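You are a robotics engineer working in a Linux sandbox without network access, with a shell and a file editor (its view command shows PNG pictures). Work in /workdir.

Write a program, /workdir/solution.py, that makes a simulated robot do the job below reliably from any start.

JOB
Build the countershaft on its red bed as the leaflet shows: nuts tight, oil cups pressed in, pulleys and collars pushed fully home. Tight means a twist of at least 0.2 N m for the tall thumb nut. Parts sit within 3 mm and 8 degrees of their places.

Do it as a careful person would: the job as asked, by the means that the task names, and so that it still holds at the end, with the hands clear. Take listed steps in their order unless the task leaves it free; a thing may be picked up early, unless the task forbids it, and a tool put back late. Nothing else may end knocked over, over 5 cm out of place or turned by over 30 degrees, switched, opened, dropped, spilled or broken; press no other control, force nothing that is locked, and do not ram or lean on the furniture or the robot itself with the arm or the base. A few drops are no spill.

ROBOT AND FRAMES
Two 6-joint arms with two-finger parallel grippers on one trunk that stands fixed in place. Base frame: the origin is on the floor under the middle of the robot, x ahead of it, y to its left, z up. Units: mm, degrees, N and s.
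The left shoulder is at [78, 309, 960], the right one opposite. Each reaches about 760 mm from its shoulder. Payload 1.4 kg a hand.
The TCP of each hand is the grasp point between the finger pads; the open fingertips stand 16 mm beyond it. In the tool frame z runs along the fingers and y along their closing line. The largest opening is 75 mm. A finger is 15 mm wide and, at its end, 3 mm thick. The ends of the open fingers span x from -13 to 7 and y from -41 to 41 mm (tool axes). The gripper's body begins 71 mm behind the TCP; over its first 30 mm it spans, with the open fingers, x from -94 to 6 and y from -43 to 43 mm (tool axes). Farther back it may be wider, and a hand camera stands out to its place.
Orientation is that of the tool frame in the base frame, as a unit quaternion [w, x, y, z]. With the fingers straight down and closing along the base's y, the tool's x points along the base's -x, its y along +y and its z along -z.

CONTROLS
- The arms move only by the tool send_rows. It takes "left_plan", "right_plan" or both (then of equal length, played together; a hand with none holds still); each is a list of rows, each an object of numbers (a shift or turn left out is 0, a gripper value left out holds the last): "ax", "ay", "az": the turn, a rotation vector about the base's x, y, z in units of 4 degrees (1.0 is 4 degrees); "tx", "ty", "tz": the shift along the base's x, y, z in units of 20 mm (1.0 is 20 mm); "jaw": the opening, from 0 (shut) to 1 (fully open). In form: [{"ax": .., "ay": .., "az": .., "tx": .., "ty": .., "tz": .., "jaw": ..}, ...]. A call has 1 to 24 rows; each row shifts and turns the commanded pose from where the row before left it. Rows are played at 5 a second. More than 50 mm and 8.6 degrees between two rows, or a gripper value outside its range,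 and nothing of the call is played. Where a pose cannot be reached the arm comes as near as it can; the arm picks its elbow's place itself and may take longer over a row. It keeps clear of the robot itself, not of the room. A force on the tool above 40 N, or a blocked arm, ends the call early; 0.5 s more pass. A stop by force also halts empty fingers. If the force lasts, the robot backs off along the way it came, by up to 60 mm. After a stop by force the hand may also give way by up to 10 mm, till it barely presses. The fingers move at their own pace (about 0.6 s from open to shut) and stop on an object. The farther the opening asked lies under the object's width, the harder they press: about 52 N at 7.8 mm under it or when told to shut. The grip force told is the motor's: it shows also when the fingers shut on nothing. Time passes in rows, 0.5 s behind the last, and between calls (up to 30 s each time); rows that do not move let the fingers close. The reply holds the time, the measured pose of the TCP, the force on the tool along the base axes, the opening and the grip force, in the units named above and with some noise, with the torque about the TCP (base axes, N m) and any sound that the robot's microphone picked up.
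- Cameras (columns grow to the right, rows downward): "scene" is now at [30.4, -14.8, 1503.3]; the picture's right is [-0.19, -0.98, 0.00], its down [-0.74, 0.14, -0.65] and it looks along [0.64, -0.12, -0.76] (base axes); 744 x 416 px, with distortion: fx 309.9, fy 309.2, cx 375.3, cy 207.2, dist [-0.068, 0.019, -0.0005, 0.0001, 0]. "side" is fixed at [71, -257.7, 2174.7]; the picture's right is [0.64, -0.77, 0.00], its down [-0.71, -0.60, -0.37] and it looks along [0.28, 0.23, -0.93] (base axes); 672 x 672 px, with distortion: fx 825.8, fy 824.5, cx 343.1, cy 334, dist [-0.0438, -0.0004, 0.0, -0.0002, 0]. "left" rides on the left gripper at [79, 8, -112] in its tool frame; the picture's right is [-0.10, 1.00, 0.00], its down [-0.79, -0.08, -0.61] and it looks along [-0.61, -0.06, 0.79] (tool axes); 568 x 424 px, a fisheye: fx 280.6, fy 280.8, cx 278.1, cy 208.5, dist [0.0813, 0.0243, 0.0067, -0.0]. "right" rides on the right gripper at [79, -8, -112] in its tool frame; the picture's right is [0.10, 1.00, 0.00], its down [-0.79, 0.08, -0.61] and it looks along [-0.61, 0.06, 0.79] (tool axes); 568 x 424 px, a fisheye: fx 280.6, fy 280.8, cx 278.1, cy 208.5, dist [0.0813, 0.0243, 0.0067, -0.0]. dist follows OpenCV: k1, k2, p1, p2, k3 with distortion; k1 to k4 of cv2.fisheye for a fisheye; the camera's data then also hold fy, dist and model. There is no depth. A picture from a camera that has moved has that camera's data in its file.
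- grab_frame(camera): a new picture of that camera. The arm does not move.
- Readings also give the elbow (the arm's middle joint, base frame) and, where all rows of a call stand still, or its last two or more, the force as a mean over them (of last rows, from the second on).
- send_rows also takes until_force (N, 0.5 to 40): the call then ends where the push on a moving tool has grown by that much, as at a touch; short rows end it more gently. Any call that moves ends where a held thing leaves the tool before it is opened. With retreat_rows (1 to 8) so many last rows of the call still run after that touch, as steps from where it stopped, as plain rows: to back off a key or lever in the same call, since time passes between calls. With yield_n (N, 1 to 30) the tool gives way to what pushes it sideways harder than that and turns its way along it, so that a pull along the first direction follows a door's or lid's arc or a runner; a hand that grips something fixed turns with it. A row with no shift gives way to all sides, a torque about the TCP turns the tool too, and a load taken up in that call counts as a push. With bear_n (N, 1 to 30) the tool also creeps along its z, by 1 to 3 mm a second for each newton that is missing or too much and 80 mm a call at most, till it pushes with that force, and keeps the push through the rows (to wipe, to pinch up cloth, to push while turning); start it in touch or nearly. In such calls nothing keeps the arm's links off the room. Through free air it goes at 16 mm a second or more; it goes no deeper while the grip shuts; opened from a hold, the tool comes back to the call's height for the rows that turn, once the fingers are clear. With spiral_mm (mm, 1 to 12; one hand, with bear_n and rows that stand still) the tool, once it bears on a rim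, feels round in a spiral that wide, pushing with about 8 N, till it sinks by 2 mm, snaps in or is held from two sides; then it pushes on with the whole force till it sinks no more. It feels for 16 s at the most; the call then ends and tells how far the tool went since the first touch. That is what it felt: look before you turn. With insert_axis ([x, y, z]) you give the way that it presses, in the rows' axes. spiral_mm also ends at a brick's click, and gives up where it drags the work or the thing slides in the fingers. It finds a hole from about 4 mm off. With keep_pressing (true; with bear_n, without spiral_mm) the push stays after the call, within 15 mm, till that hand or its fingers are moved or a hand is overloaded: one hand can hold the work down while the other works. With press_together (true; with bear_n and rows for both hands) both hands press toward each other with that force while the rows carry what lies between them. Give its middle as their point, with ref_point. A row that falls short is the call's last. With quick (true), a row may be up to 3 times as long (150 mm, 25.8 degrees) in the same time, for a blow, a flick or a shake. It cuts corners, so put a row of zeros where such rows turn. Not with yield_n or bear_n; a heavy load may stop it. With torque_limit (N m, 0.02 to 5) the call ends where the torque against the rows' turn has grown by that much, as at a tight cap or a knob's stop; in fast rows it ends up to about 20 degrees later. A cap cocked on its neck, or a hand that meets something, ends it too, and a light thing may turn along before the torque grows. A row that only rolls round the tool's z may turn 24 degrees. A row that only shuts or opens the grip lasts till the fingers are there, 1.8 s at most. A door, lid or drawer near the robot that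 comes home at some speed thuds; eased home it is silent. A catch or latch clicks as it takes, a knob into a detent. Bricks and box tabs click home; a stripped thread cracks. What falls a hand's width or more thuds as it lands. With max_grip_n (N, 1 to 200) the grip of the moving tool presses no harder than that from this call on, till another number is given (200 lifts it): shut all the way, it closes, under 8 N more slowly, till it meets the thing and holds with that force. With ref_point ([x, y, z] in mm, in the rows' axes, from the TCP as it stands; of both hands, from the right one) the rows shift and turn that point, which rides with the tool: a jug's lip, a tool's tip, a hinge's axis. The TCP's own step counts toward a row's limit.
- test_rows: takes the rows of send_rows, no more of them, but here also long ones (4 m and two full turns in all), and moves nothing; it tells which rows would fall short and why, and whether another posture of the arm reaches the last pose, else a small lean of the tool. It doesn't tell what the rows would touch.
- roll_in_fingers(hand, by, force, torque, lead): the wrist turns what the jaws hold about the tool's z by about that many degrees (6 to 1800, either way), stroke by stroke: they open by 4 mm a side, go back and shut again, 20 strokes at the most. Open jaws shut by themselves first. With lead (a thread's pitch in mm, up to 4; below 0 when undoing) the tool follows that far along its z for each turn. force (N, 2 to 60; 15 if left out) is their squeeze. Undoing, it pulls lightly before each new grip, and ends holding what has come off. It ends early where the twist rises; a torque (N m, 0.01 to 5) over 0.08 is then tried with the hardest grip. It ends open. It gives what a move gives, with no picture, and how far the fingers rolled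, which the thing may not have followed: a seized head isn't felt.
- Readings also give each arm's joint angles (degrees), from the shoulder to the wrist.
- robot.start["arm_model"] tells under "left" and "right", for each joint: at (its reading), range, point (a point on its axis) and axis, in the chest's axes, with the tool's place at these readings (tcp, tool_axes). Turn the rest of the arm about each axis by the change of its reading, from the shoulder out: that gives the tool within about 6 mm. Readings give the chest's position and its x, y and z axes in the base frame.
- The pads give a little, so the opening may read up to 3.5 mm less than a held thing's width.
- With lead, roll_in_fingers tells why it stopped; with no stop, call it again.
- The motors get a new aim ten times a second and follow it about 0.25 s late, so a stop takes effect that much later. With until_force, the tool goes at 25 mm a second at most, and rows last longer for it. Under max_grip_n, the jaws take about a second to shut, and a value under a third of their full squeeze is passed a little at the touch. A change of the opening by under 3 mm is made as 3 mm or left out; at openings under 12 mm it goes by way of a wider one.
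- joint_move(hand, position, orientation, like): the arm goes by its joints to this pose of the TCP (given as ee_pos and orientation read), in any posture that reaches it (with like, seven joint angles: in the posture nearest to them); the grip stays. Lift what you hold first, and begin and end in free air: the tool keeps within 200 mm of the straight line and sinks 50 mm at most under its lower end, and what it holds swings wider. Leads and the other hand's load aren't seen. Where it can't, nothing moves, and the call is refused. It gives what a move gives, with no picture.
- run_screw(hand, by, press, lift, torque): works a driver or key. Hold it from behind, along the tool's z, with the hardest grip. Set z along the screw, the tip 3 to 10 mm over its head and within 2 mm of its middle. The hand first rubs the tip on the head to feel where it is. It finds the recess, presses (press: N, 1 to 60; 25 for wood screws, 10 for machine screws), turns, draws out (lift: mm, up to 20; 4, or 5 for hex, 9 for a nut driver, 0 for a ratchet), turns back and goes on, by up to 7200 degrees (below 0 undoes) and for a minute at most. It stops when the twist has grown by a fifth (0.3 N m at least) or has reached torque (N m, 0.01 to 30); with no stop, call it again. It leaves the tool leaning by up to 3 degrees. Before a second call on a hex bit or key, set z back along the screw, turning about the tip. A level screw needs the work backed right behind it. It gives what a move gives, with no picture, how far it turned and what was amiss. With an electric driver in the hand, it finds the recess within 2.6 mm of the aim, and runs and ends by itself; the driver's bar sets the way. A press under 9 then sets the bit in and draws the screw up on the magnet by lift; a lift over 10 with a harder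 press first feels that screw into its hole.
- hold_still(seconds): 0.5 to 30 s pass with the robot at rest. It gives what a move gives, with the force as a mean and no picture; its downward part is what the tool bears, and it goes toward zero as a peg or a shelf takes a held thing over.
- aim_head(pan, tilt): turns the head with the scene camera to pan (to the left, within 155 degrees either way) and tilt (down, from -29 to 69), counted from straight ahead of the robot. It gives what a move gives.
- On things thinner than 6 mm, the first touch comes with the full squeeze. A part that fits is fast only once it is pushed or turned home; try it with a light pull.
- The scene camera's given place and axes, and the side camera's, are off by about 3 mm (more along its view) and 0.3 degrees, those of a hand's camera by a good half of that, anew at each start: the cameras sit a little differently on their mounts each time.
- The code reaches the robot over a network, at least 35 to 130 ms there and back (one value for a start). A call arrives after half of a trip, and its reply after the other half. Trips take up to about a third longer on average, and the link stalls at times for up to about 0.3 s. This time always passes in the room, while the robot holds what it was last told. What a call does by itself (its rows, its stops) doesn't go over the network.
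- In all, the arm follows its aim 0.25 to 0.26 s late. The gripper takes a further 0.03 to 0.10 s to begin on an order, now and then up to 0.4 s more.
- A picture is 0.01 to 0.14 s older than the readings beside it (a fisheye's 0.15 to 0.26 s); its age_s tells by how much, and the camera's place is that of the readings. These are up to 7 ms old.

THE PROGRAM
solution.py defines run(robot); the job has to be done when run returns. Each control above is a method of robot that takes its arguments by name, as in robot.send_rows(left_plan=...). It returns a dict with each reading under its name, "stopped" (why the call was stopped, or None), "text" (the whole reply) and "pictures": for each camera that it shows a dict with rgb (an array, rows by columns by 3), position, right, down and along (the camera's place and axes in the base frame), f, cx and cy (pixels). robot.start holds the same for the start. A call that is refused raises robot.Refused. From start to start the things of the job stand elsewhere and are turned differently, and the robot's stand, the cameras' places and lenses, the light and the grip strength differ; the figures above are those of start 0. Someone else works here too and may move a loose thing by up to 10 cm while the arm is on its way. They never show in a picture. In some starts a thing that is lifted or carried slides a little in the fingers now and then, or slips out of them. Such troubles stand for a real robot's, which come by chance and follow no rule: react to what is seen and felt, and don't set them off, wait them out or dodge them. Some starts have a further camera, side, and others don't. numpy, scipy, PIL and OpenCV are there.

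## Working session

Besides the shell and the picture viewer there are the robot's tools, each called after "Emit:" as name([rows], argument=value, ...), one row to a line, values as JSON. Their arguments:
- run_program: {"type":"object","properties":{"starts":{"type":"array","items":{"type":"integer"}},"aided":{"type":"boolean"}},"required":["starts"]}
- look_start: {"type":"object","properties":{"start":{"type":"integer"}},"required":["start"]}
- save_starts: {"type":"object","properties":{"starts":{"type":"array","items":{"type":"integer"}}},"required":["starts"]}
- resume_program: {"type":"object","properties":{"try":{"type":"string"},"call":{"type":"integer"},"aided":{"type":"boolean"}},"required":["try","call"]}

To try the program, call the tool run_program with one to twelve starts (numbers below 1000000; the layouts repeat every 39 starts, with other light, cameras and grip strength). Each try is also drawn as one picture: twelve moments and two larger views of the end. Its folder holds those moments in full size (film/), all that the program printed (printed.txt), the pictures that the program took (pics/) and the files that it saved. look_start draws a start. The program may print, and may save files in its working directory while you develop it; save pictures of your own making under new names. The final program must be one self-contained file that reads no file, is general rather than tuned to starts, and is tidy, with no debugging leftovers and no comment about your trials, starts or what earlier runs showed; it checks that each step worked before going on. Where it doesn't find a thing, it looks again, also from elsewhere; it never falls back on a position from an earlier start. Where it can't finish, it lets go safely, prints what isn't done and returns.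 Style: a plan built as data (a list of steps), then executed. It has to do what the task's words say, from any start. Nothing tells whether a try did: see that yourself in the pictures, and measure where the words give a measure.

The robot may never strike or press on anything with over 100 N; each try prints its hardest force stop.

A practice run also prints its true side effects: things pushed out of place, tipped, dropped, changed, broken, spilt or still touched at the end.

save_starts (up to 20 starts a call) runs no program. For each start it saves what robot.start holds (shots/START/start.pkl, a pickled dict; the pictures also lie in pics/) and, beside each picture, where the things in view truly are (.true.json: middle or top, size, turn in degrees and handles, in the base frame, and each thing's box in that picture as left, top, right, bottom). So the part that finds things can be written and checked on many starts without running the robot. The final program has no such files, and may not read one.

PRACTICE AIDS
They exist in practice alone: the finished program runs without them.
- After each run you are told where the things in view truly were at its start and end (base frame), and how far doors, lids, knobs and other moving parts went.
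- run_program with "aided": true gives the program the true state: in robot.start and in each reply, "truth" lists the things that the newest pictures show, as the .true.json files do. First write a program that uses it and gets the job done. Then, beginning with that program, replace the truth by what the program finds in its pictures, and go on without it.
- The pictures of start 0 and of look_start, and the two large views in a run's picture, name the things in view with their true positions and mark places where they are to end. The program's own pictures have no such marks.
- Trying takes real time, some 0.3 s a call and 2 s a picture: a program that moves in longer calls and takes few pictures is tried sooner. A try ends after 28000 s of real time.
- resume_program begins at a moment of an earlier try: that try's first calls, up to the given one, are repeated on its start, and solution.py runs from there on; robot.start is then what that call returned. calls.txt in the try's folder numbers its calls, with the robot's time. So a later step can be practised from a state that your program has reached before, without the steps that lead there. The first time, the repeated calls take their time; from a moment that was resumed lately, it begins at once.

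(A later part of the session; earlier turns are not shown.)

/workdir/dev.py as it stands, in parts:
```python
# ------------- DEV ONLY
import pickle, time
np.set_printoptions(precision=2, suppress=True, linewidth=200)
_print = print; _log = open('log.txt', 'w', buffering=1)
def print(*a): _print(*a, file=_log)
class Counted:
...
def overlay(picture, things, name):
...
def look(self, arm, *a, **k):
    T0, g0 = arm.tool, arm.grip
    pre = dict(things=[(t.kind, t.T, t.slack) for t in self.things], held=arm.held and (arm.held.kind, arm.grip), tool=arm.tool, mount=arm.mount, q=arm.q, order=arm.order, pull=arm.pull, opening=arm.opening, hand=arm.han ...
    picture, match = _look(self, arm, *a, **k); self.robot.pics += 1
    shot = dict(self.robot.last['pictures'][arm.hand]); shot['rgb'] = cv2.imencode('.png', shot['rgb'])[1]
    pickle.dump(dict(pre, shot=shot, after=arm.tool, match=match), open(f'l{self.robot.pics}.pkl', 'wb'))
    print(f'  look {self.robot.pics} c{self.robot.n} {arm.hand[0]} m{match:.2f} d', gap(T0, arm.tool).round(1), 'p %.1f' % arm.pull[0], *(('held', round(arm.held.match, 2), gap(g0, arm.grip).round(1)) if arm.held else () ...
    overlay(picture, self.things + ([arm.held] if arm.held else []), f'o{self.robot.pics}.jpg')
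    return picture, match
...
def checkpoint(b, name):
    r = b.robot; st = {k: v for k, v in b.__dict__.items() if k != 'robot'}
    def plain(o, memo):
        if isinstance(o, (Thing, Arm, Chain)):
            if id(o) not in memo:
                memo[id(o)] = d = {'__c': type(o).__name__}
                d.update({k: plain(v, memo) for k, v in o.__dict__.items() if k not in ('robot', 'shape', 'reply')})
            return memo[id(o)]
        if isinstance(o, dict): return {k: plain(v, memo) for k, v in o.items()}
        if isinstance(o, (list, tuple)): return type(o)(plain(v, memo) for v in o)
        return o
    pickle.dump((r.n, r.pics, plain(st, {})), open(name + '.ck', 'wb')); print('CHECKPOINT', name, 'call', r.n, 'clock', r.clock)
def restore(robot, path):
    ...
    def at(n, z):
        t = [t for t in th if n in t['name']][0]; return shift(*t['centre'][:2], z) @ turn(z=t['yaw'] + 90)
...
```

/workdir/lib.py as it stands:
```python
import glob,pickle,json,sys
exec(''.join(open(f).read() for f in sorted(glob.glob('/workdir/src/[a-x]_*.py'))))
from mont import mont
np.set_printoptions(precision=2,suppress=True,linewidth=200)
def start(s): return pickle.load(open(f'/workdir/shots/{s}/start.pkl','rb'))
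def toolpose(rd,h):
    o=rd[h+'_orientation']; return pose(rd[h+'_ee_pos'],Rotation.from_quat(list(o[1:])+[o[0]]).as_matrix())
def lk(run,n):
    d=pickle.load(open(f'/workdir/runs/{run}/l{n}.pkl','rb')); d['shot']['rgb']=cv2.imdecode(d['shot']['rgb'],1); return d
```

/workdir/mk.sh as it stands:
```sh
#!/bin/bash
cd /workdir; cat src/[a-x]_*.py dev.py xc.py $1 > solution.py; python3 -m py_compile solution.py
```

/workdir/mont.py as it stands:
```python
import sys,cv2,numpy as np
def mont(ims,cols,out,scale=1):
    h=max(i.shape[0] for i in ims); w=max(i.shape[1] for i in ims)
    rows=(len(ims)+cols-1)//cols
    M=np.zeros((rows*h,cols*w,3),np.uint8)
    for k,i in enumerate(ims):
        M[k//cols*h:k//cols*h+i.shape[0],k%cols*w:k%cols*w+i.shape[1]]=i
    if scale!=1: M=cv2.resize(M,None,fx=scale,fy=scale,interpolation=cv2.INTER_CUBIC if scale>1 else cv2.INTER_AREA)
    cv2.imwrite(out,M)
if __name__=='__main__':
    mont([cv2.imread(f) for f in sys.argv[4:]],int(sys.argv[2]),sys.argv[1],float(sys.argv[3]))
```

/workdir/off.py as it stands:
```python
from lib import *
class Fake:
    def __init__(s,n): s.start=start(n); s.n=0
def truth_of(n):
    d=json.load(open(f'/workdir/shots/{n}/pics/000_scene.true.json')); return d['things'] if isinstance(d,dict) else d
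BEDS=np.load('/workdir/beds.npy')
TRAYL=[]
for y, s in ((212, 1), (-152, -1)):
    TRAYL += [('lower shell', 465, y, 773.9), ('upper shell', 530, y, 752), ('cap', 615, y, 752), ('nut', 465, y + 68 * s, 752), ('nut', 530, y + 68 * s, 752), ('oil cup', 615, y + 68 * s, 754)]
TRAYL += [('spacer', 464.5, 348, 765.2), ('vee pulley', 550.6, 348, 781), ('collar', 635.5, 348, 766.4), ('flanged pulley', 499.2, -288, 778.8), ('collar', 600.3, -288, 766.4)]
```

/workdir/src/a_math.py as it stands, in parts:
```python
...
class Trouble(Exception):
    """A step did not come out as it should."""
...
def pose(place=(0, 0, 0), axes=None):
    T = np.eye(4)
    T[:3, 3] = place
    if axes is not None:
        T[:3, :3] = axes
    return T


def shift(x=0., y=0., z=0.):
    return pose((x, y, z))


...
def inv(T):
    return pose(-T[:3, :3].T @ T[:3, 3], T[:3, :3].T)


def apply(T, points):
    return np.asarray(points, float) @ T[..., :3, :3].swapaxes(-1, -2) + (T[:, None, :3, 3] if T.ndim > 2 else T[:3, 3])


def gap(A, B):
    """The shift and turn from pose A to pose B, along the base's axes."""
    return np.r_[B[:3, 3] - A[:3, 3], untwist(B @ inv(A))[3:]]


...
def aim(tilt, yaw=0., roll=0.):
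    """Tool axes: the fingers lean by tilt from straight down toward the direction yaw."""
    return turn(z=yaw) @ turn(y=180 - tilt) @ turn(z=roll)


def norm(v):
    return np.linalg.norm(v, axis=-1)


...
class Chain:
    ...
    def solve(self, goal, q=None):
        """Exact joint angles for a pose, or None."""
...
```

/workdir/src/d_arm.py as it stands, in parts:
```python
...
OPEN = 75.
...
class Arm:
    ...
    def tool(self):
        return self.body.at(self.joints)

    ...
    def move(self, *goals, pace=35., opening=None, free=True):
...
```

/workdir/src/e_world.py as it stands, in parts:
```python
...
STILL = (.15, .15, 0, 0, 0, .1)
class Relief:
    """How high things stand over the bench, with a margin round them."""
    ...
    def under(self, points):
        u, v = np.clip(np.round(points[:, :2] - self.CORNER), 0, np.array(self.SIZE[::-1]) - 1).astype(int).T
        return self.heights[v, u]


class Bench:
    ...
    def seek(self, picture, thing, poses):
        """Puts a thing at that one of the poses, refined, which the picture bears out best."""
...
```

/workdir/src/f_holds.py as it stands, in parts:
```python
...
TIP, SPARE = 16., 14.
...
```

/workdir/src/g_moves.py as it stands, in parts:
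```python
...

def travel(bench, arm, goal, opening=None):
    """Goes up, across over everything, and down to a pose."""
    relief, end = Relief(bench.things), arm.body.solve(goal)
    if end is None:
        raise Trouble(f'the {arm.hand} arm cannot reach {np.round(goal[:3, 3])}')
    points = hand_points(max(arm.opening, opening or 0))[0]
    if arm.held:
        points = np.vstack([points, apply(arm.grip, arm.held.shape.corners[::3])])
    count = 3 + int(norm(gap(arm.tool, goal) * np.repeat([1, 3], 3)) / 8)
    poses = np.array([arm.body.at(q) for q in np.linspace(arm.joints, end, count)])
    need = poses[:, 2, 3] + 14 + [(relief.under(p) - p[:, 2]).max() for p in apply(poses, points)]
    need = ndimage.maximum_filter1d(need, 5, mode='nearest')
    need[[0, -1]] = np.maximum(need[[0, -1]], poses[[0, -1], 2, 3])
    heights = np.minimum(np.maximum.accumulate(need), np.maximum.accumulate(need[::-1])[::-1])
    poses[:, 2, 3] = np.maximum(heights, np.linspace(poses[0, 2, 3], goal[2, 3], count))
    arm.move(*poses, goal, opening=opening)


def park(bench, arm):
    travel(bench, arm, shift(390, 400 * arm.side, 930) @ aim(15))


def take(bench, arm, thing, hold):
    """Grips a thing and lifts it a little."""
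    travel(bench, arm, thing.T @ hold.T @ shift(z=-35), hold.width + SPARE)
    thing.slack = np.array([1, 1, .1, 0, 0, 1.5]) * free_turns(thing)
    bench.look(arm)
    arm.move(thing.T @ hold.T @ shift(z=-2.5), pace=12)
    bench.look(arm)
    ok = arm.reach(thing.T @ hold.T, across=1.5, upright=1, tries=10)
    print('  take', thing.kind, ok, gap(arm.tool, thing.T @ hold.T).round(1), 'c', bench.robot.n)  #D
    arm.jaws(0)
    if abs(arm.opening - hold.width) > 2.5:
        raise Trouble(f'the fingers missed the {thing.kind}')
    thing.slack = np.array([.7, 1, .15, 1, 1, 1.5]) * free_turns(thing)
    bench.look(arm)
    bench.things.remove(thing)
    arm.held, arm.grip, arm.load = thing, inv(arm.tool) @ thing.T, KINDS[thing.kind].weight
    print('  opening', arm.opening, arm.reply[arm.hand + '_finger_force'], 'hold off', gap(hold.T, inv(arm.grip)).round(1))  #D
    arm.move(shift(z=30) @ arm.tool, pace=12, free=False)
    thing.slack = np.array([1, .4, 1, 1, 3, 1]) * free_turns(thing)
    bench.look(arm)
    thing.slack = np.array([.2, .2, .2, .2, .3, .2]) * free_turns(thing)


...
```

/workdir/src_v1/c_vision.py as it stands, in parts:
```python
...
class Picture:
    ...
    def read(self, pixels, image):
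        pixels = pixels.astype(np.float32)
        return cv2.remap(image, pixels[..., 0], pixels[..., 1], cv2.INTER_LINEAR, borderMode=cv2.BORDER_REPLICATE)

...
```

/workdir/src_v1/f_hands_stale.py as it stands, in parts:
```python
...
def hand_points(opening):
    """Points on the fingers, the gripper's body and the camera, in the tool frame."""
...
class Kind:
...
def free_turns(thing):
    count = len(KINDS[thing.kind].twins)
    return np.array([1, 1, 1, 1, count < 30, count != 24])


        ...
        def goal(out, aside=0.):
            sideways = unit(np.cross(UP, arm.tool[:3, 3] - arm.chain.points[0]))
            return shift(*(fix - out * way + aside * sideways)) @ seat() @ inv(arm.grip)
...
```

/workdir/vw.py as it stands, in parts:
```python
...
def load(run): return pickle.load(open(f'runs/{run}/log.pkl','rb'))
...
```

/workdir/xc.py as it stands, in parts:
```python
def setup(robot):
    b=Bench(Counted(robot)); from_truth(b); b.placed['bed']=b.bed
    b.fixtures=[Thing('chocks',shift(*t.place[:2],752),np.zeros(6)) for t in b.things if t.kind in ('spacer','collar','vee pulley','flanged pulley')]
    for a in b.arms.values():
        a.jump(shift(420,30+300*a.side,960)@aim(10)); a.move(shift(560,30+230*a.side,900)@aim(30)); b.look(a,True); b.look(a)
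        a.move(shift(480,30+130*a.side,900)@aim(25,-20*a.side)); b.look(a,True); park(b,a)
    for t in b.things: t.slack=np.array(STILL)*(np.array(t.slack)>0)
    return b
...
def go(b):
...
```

View /workdir/v/m.jpg

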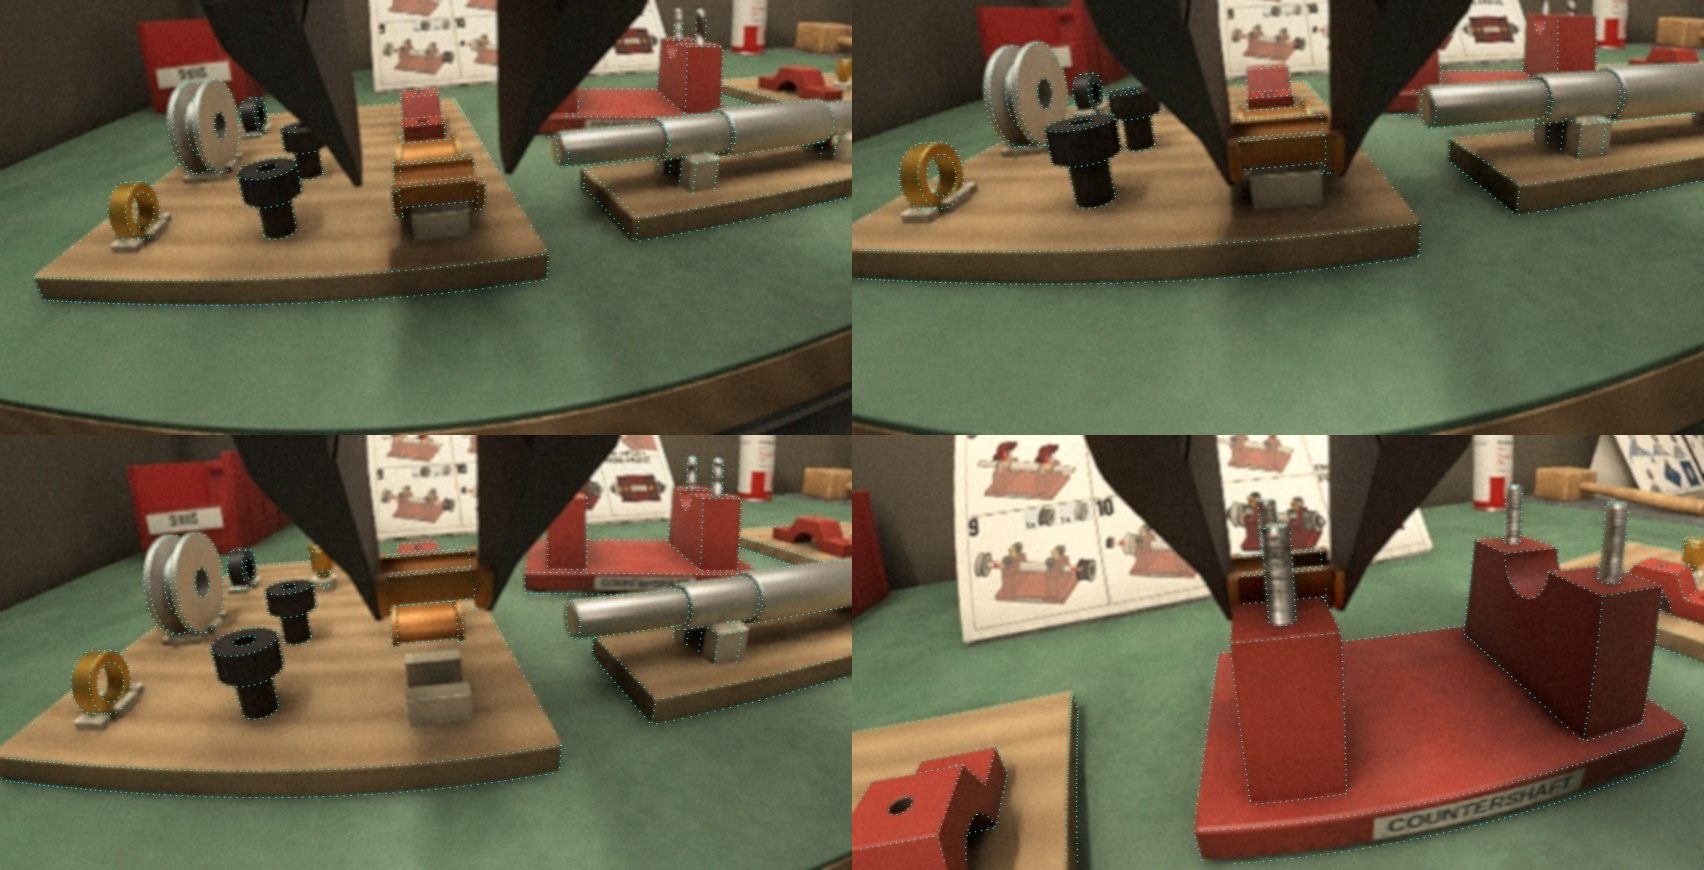

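```bash
cd /workdir; ls runs/028_start25/film runs/028_start25/*.txt; tail -12 runs/028_start25/log.txt | head -1; grep -n "look" runs/028_start25/log.txt | tail -4; tail -8 runs/028_start25/calls.txt | cut -c1-300; ls runs/028_start25/o*.jpg | sort -V | tail -2; python3 mont.py v/m.jpg 2 0.5 $(ls runs/028_start25/o*.jpg | sort -V | tail -2) runs/028_start2/o22.jpg runs/028_start2/o23.jpg
```

```text
runs/028_start25/calls.txt
runs/028_start25/log.txt
runs/028_start25/printed.txt

runs/028_start25/film:
00_0s.png
01_39s.png
02_79s.png
03_117s.png
04_165s.png
05_234s.png
06_327s.png
07_457s.png
08_630s.png
09_747s.png
10_880s.png
11_971s.png
  T bearing shell [  0.3 -55.1  57. ] 0.0 1
253:  look 88 c483 l m0.72 d [-0.2  2.7  0.2  0.1 -0.1  0. ] p -1.0
257:  look 89 c486 r m0.73 d [-1.6  4.9  1.   0.1 -0.3 -0.1] p 1.0
258:  look 90 c488 r m0.65 d [ 0.6 -0.5  0.1 -0.1  0.  -0.1] p 1.0
260:  look 91 c494 r m0.63 d [ 0.1  0.2  0.   0.  -0.  -0. ] p 1.0
489 960.9 s send_rows
490 961.9 s send_rows
491 962.9 s send_rows
492 963.9 s send_rows
493 965.4 s send_rows
494 965.5 s grab_frame
495 968.1 s send_rows
496 971.2 s grab_frame
runs/028_start25/o90.jpg
runs/028_start25/o91.jpg
```

View /workdir/v/m.jpg

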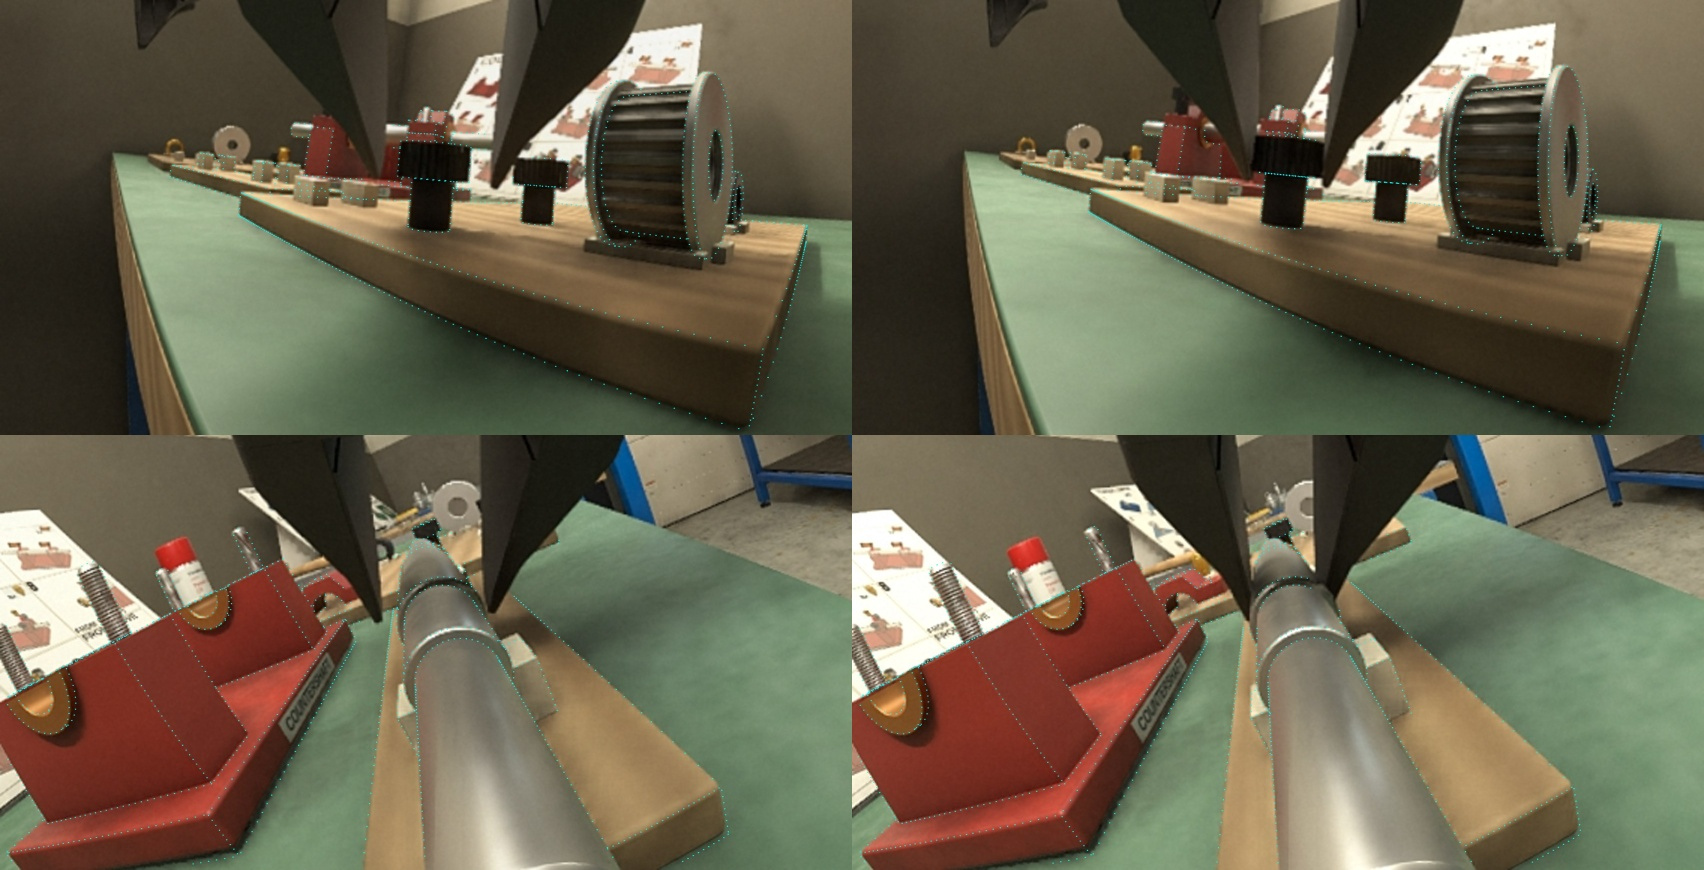

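View /workdir/runs/028_start25/film.png

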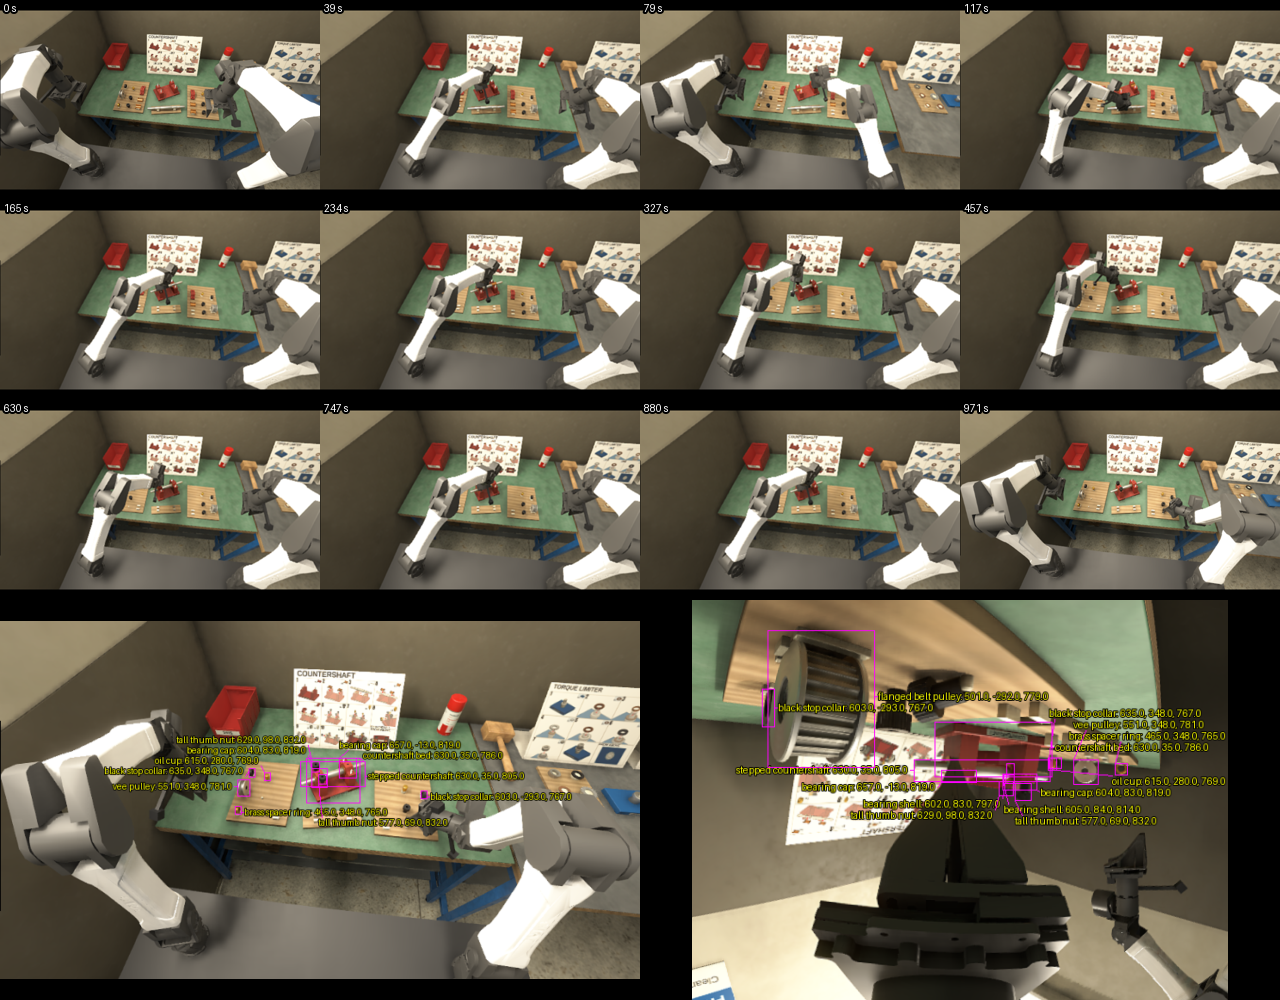

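```bash
cd /workdir; cat > t.py <<'E'
from off import *
d=lk('028_start1',53); print(d['q'],d['order'],d['reply']['right_joint angles'],d['tool'])
ck=pickle.load(open('runs/028_start1/trouble.ck','rb'))[2]; a=ck['arms']['right']
print('q',a['q'],'order',a['order'],a['chain']['limits'],a['flaws'])
E
python3 t.py; tail -5 runs/028_start1/calls.txt
```

```text
[22.45 58.13 55.61 33.11 92.01  4.09] [23.58 57.93 52.79 23.03 89.08  4.04] [22.5, 58.1, 0.0, 55.6, 33.1, 92.0, 4.1] [[ -0.76  -0.33   0.55 600.69]
 [ -0.3    0.94   0.15 -75.9 ]
 [ -0.57  -0.05  -0.82 835.07]
 [  0.     0.     0.     1.  ]]
q [23.13 58.08 56.01 32.71 93.81  4.97] order [24.57 58.59 55.68 19.54 90.71  5.88] [[-148.  173.]
 [ -88.  118.]
 [   2.  175.]
 [ -88.   88.]
 [   2.  178.]
 [-118.  118.]] [ 1.04  0.79 -0.02 -1.77  2.47 -2.26 -7.   -0.48  0.41 -0.11 -0.83  0.    0.47 -0.25 -1.92]
168 243.6 s grab_frame
169 246.1 s send_rows
170 246.2 s grab_frame
171 248.4 s send_rows
172 251.4 s grab_frame
```

View /workdir/runs/028_start1/film.png

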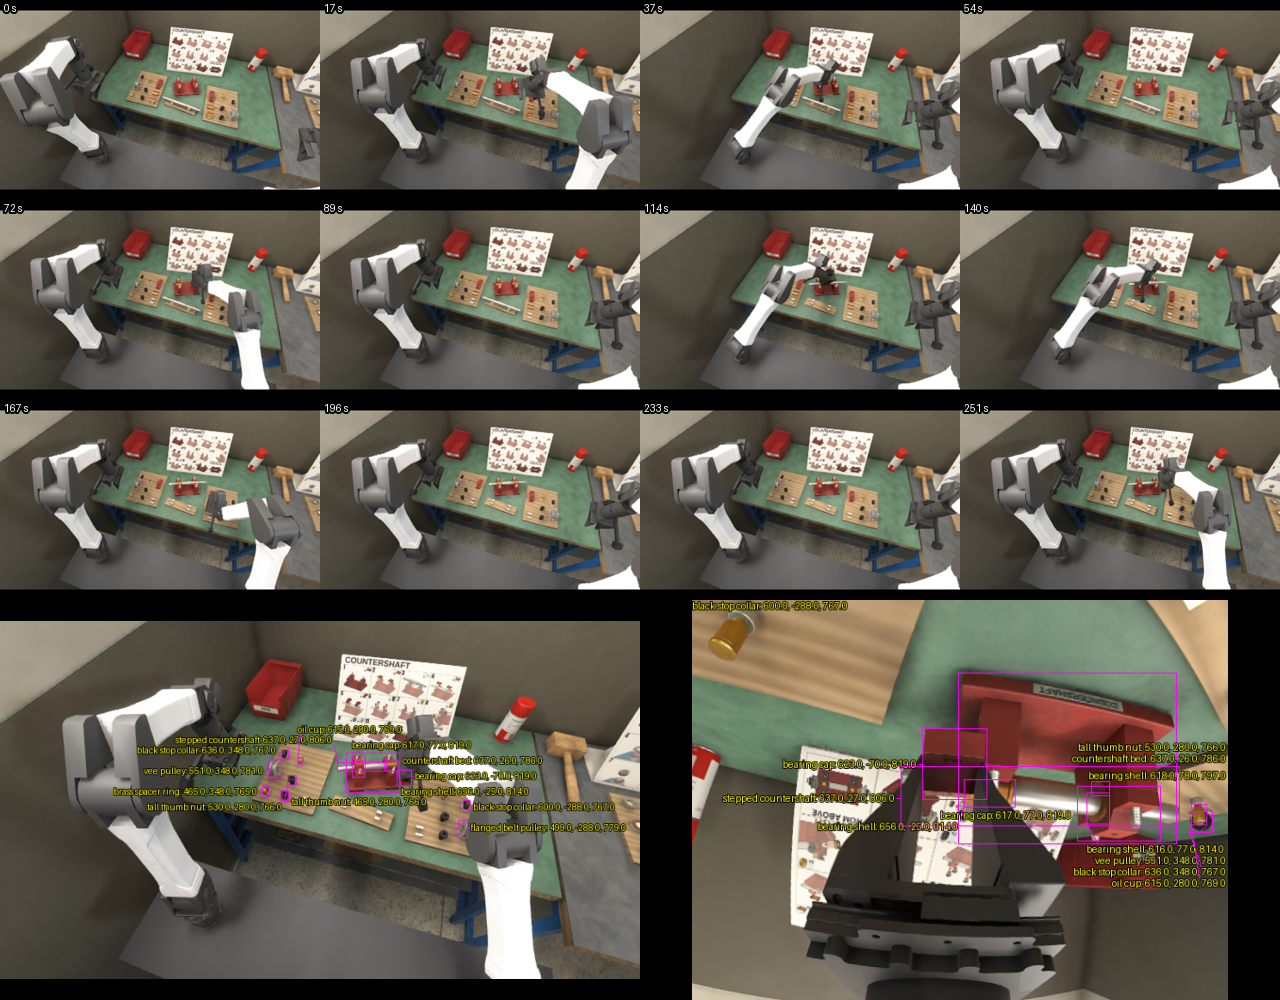

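```bash
cd /workdir; grep -n "look\|==" runs/028_start25/log.txt | cut -c1-60 | awk '/==/{print} /look/{printf "%s ", $3}' | cut -c1-150; python3 mont.py v/m.jpg 2 0.5 runs/028_start25/o1.jpg runs/028_start25/o48.jpg runs/028_start25/o75.jpg runs/028_start25/o89.jpg
```

```text
1 2 3 4 5 6 7:== left lower shell left score -4.8 [465.04 211.97 773.9 ]
7 8 9 10 11 12 13 23:== right lower shell right score -6.0 [ 465.51 -151.7   7
14 15 16 17 18 19 20 21 44:== shaft left score -3.4 [473.43  27.51 773.82] z [ 0.18 
22 23 24 25 26 27 28 60:== left upper shell left score -5.0 [528.95 212.46 752.  
29 30 31 32 33 34 35 78:== right upper shell right score -5.7 [ 530.74 -151.96  7
36 37 38 39 40 41 42 95:== left cap left score -5.1 [613.53 212.65 752.  ] z [ 0.
43 44 45 46 47 48 49 112:== right cap right score -5.7 [ 615.53 -154.61  752.  ] 
50 51 52 53 54 55 56 57 133:== left rear nut left score -3.8 [464.55 280.71 752.  ] 
58 59 60 61 62 63 64 65 66 67 68 69 70 71 72 73 197:== left front nut left score -2.9 [529.22 281.2  752.  ]
74 75 76 77 78 79 80 81 82 83 84 85 86 87 88 256:== right rear nut right score -8.7 [ 465.51 -219.69  752
89 90 91 
```

View /workdir/v/m.jpg

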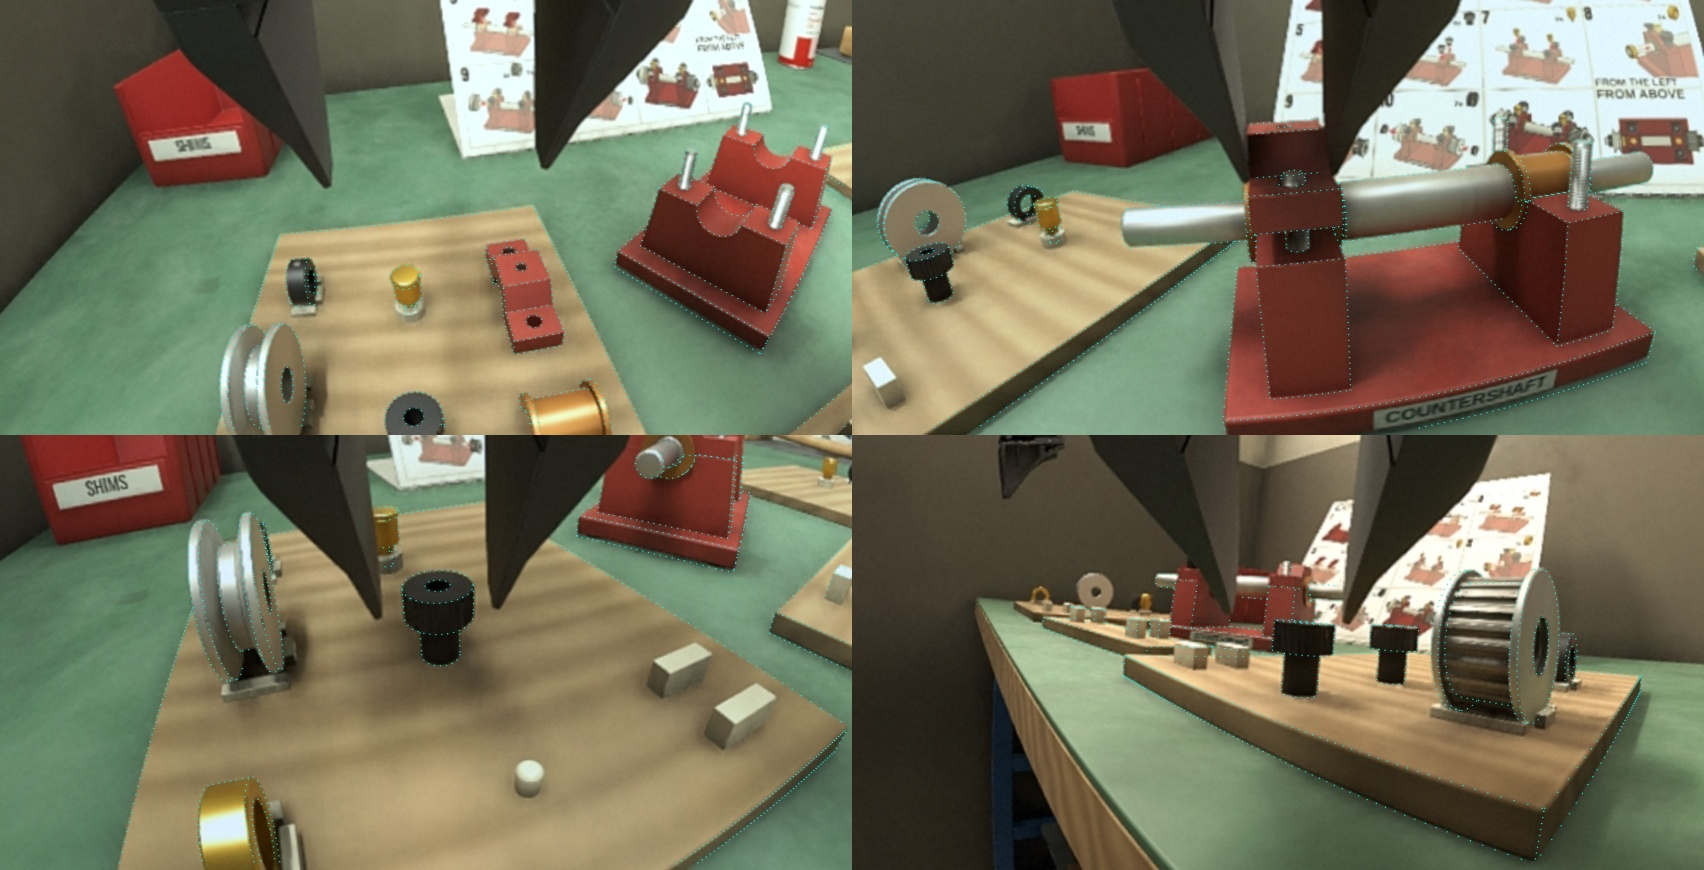

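```bash
cd /workdir; python3 - <<'E'
p='src/g_moves.py'; s=open(p).read()
a=s.index('def travel'); b=s.index('def park')
s=s[:a]+'''def travel(bench, arm, goal, opening=None):
    """Goes up, across over everything, and down to a pose."""
    relief, end = Relief(bench.things + bench.fixtures), arm.body.solve(goal)
    if end is None:
        raise Trouble(f'the {arm.hand} arm cannot reach {np.round(goal[:3, 3])}')
    points = hand_points(max(arm.opening, opening or 0))[0]
    if arm.held:
        points = np.vstack([points, apply(arm.grip, arm.held.shape.corners)])
    count = 3 + int(norm(gap(arm.tool, goal) * np.repeat([1, 3], 3)) / 8)
    poses = np.array([arm.body.at(q) for q in np.linspace(arm.joints, end, count)])
    clear = (poses[:, 2, 3] + [(relief.under(p) - p[:, 2]).max() for p in apply(poses, points)]).max() + 14
    poses[:, 2, 3] = np.maximum(clear, np.linspace(poses[0, 2, 3], goal[2, 3], count))
    if clear > arm.tool[2, 3] + 5:
        arm.move(poses[0], pace=25)
    if clear > goal[2, 3] + 5:
        arm.move(*poses[1:], opening=opening)
        arm.move(goal, pace=25)
    else:
        arm.move(*poses[1:-1], goal, opening=opening)


'''+s[b:]
s=s.replace('''    thing.slack = np.array([1, 1, .1, 0, 0, 1.5]) * free_turns(thing)
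    bench.look(arm)
    arm.move(thing.T @ hold.T @ shift(z=-2.5), pace=12)''','''    thing.slack = np.array([1, 1, .1, 0, 0, 1.5]) * free_turns(thing)
    bench.seek(bench.look(arm)[0], thing, [shift(x, y) @ thing.T for x in range(-6, 7, 2) for y in range(-6, 7, 2)])
    arm.move(thing.T @ hold.T @ shift(z=-2.5), pace=12)''')
s=s.replace('''    thing.slack = np.array([.7, 1, .15, 1, 1, 1.5]) * free_turns(thing)
''','''    thing.slack = np.array([.7, 1, .15, 1, 1, 1.5]) * free_turns(thing)
    thing.T = arm.tool @ shift(y=-(inv(arm.tool) @ thing.T @ hold.T @ [0, 0, TIP, 1])[1]) @ inv(arm.tool) @ thing.T
''')
open(p,'w').write(s)
p='dev.py'; s=open(p).read()
s=s.replace('''    overlay(picture, self.things''','''    tr = self.robot.last.get('truth') or []; tr = tr['things'] if isinstance(tr, dict) else tr
    if TILT: print('      tilts', [(round(x['centre'][1]), round(x['centre'][2]), x['tilt']) for x in tr if 'shell' in x['name'] and x['centre'][2] > 785])
    overlay(picture, self.things''').replace("import pickle, time","import pickle, time\nTILT = False; T0 = time.time()").replace("'clock', r.clock)","'clock', r.clock, 'real', round(time.time() - T0))")
open(p,'w').write(s)
E
cat > x9.py <<'E'
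TILT=True
PLAN=PLAN[:7]
def run(robot):
    b=setup(robot)
    for a in b.arms.values():
        for x,z,t in ((470,860,0),(520,870,10)):
            travel(b,a,shift(x,30+250*a.side,z)@aim(t),OPEN); b.look(a)
        park(b,a)
    for t in b.things:
        if t.kind=='tray': t.slack=np.array(STILL)*3
    go(b)
E
./mk.sh x9.py
```

```text
(no output)
```

Emit:
run_program(starts=[1,22,25,7], aided=true)

```text
start 1: the program ran to its end; ended at 343 s after 244 calls; force stops 0; side effects: none; picture: runs/029_start1/film.png
truly, at the start (base frame, mm): countershaft bed middle [637.0, 26.0, 786.0], turned -69.0 degrees; bearing shell middle [465.0, 212.0, 765.0], turned -90.0 degrees; bearing shell middle [530.0, 212.0, 761.0], turned -90.0 degrees; bearing cap middle [615.0, 212.0, 765.0], turned -90.0 degrees; bearing shell middle [465.0, -152.0, 765.0], turned -90.0 degrees; bearing shell middle [530.0, -152.0, 761.0], turned -90.0 degrees; bearing cap middle [615.0, -152.0, 765.0], turned -90.0 degrees; stepped countershaft middle [488.0, 32.0, 774.0], turned -97.0 degrees; brass spacer ring middle [465.0, 348.0, 765.0], turned -90.0 degrees; vee pulley middle [551.0, 348.0, 781.0], turned -90.0 degrees; black stop collar middle [636.0, 348.0, 767.0], turned -90.0 degrees; flanged belt pulley middle [499.0, -288.0, 779.0], turned -90.0 degrees; black stop collar middle [600.0, -288.0, 767.0], turned -90.0 degrees; tall thumb nut middle [465.0, 280.0, 766.0], turned -90.0 degrees; tall thumb nut middle [530.0, 280.0, 766.0], turned -90.0 degrees; oil cup middle [615.0, 280.0, 769.0], turned -90.0 degrees
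truly, at the end (base frame, mm): countershaft bed middle [637.0, 26.0, 786.0], turned -69.0 degrees; bearing shell middle [617.0, 77.0, 797.0], turned -69.0 degrees; bearing shell middle [617.0, 77.0, 814.0], turned -69.0 degrees; bearing cap middle [617.0, 77.0, 819.0], turned -69.0 degrees; bearing shell middle [656.0, -26.0, 797.0], turned -69.0 degrees; bearing shell middle [657.0, -25.0, 814.0], turned -69.0 degrees; bearing cap middle [657.0, -26.0, 819.0], turned -69.0 degrees; stepped countershaft middle [637.0, 26.0, 805.0], turned -69.0 degrees; brass spacer ring middle [465.0, 348.0, 765.0], turned -90.0 degrees; vee pulley middle [551.0, 348.0, 781.0], turned -90.0 degrees; black stop collar middle [636.0, 348.0, 767.0], turned -90.0 degrees; flanged belt pulley middle [499.0, -288.0, 779.0], turned -90.0 degrees; black stop collar middle [600.0, -288.0, 767.0], turned -90.0 degrees; tall thumb nut middle [465.0, 280.0, 766.0], turned -90.0 degrees; tall thumb nut middle [530.0, 280.0, 766.0], turned -90.0 degrees; oil cup middle [615.0, 280.0, 769.0], turned -90.0 degrees
done 476 cpu 19

start 22: the program ran to its end; ended at 180 s after 117 calls; force stops 0; side effects: cs high0 is still touched; picture: runs/029_start22/film.png
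truly, at the start (base frame, mm): countershaft bed middle [634.0, 41.0, 786.0], turned -109.0 degrees; bearing shell middle [469.0, 208.0, 765.0], turned -89.0 degrees; bearing shell middle [534.0, 209.0, 761.0], turned -89.0 degrees; bearing cap middle [619.0, 211.0, 765.0], turned -89.0 degrees; bearing shell middle [469.0, -151.0, 765.0], turned -90.0 degrees; bearing shell middle [534.0, -151.0, 761.0], turned -90.0 degrees; bearing cap middle [619.0, -151.0, 765.0], turned -90.0 degrees; stepped countershaft middle [480.0, 30.0, 774.0], turned -90.0 degrees; brass spacer ring middle [466.0, 344.0, 765.0], turned -89.0 degrees; vee pulley middle [552.0, 346.0, 781.0], turned -89.0 degrees; black stop collar middle [637.0, 347.0, 767.0], turned -89.0 degrees; flanged belt pulley middle [504.0, -287.0, 779.0], turned -90.0 degrees; black stop collar middle [605.0, -287.0, 767.0], turned -90.0 degrees; tall thumb nut middle [468.0, 276.0, 766.0], turned -89.0 degrees; tall thumb nut middle [533.0, 277.0, 766.0], turned -89.0 degrees; oil cup middle [618.0, 279.0, 769.0], turned -89.0 degrees
truly, at the end (base frame, mm): countershaft bed middle [634.0, 41.0, 786.0], turned -109.0 degrees; bearing shell middle [651.0, 93.0, 797.0], turned -109.0 degrees; bearing shell middle [534.0, 211.0, 790.0], turned -89.0 degrees; bearing cap middle [619.0, 211.0, 765.0], turned -89.0 degrees; bearing shell middle [617.0, -12.0, 797.0], turned -109.0 degrees; bearing shell middle [534.0, -151.0, 761.0], turned -90.0 degrees; bearing cap middle [619.0, -151.0, 765.0], turned -90.0 degrees; stepped countershaft middle [634.0, 41.0, 805.0], turned -109.0 degrees; brass spacer ring middle [466.0, 344.0, 765.0], turned -89.0 degrees; vee pulley middle [552.0, 346.0, 781.0], turned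 -89.0 degrees; black stop collar middle [637.0, 347.0, 767.0], turned -89.0 degrees; flanged belt pulley middle [504.0, -287.0, 779.0], turned -90.0 degrees; black stop collar middle [605.0, -287.0, 767.0], turned -90.0 degrees; tall thumb nut middle [468.0, 276.0, 766.0], turned -89.0 degrees; tall thumb nut middle [533.0, 277.0, 766.0], turned -89.0 degrees; oil cup middle [618.0, 279.0, 769.0], turned -89.0 degrees
TROUBLE left upper shell the left arm cannot reach the place of the upper shell

start 25: the program ran to its end; ended at 99 s after 67 calls; force stops 0; side effects: none; picture: runs/029_start25/film.png
truly, at the start (base frame, mm): countershaft bed middle [630.0, 35.0, 786.0], turned -61.0 degrees; bearing shell middle [465.0, 212.0, 765.0], turned -90.0 degrees; bearing shell middle [530.0, 212.0, 761.0], turned -90.0 degrees; bearing cap middle [615.0, 212.0, 765.0], turned -90.0 degrees; bearing shell middle [468.0, -156.0, 765.0], turned -90.0 degrees; bearing shell middle [533.0, -157.0, 761.0], turned -90.0 degrees; bearing cap middle [618.0, -157.0, 765.0], turned -90.0 degrees; stepped countershaft middle [476.0, 24.0, 774.0], turned -80.0 degrees; brass spacer ring middle [465.0, 348.0, 765.0], turned -90.0 degrees; vee pulley middle [551.0, 348.0, 781.0], turned -90.0 degrees; black stop collar middle [636.0, 348.0, 767.0], turned -90.0 degrees; flanged belt pulley middle [501.0, -292.0, 779.0], turned -90.0 degrees; black stop collar middle [603.0, -293.0, 767.0], turned -90.0 degrees; tall thumb nut middle [465.0, 280.0, 766.0], turned -90.0 degrees; tall thumb nut middle [530.0, 280.0, 766.0], turned -90.0 degrees; oil cup middle [615.0, 280.0, 769.0], turned -90.0 degrees
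truly, at the end (base frame, mm): countershaft bed middle [630.0, 35.0, 786.0], turned -61.0 degrees; bearing shell middle [602.0, 84.0, 797.0], turned -61.0 degrees; bearing shell middle [530.0, 212.0, 761.0], turned -90.0 degrees; bearing cap middle [615.0, 212.0, 765.0], turned -90.0 degrees; bearing shell middle [467.0, -156.0, 765.0], turned -90.0 degrees; bearing shell middle [533.0, -157.0, 761.0], turned -90.0 degrees; bearing cap middle [618.0, -157.0, 765.0], turned -90.0 degrees; stepped countershaft middle [476.0, 24.0, 774.0], turned -80.0 degrees; brass spacer ring middle [465.0, 348.0, 765.0], turned -90.0 degrees; vee pulley middle [551.0, 348.0, 781.0], turned -90.0 degrees; black stop collar middle [636.0, 348.0, 767.0], turned -90.0 degrees; flanged belt pulley middle [501.0, -292.0, 779.0], turned -90.0 degrees; black stop collar middle [603.0, -293.0, 767.0], turned -90.0 degrees; tall thumb nut middle [465.0, 280.0, 766.0], turned -90.0 degrees; tall thumb nut middle [530.0, 280.0, 766.0], turned -90.0 degrees; oil cup middle [615.0, 280.0, 769.0], turned -90.0 degrees
TROUBLE right lower shell the right arm was stopped: stopped in row 5 (right hand): the held thing left the tool; the commanded pose is now the measured one

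start 7: the program ran to its end; ended at 155 s after 106 calls; force stops 0; side effects: cs low0 is still touched; picture: runs/029_start7/film.png
truly, at the start (base frame, mm): countershaft bed middle [629.0, 14.0, 786.0], turned -110.0 degrees; bearing shell middle [465.0, 212.0, 765.0], turned -90.0 degrees; bearing shell middle [530.0, 212.0, 761.0], turned -90.0 degrees; bearing cap middle [615.0, 212.0, 765.0], turned -90.0 degrees; bearing shell middle [465.0, -152.0, 765.0], turned -90.0 degrees; bearing shell middle [530.0, -152.0, 761.0], turned -90.0 degrees; bearing cap middle [615.0, -152.0, 765.0], turned -90.0 degrees; stepped countershaft middle [490.0, 26.0, 774.0], turned -84.0 degrees; brass spacer ring middle [465.0, 348.0, 765.0], turned -90.0 degrees; vee pulley middle [551.0, 348.0, 781.0], turned -90.0 degrees; black stop collar middle [636.0, 348.0, 767.0], turned -90.0 degrees; flanged belt pulley middle [499.0, -288.0, 779.0], turned -90.0 degrees; black stop collar middle [600.0, -288.0, 767.0], turned -90.0 degrees; tall thumb nut middle [465.0, 280.0, 766.0], turned -90.0 degrees; tall thumb nut middle [530.0, 280.0, 766.0], turned -90.0 degrees; oil cup middle [615.0, 280.0, 769.0], turned -90.0 degrees
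truly, at the end (base frame, mm): countershaft bed middle [629.0, 14.0, 786.0], turned -110.0 degrees; bearing shell middle [646.0, 60.0, 806.0], turned -111.0 degrees; bearing shell middle [530.0, 212.0, 761.0], turned -90.0 degrees; bearing cap middle [615.0, 212.0, 765.0], turned -90.0 degrees; bearing shell middle [465.0, -152.0, 765.0], turned -90.0 degrees; bearing shell middle [530.0, -152.0, 761.0], turned -90.0 degrees; bearing cap middle [615.0, -152.0, 765.0], turned -90.0 degrees; stepped countershaft middle [490.0, 26.0, 774.0], turned -84.0 degrees; brass spacer ring middle [465.0, 348.0, 765.0], turned -90.0 degrees; vee pulley middle [551.0, 348.0, 781.0], turned -90.0 degrees; black stop collar middle [636.0, 348.0, 767.0], turned -90.0 degrees; flanged belt pulley middle [499.0, -288.0, 779.0], turned -90.0 degrees; black stop collar middle [600.0, -288.0, 767.0], turned -90.0 degrees; tall thumb nut middle [465.0, 280.0, 766.0], turned -90.0 degrees; tall thumb nut middle [530.0, 280.0, 766.0], turned -90.0 degrees; oil cup middle [615.0, 280.0, 769.0], turned -90.0 degrees
TROUBLE left lower shell the lower shell does not go in
```

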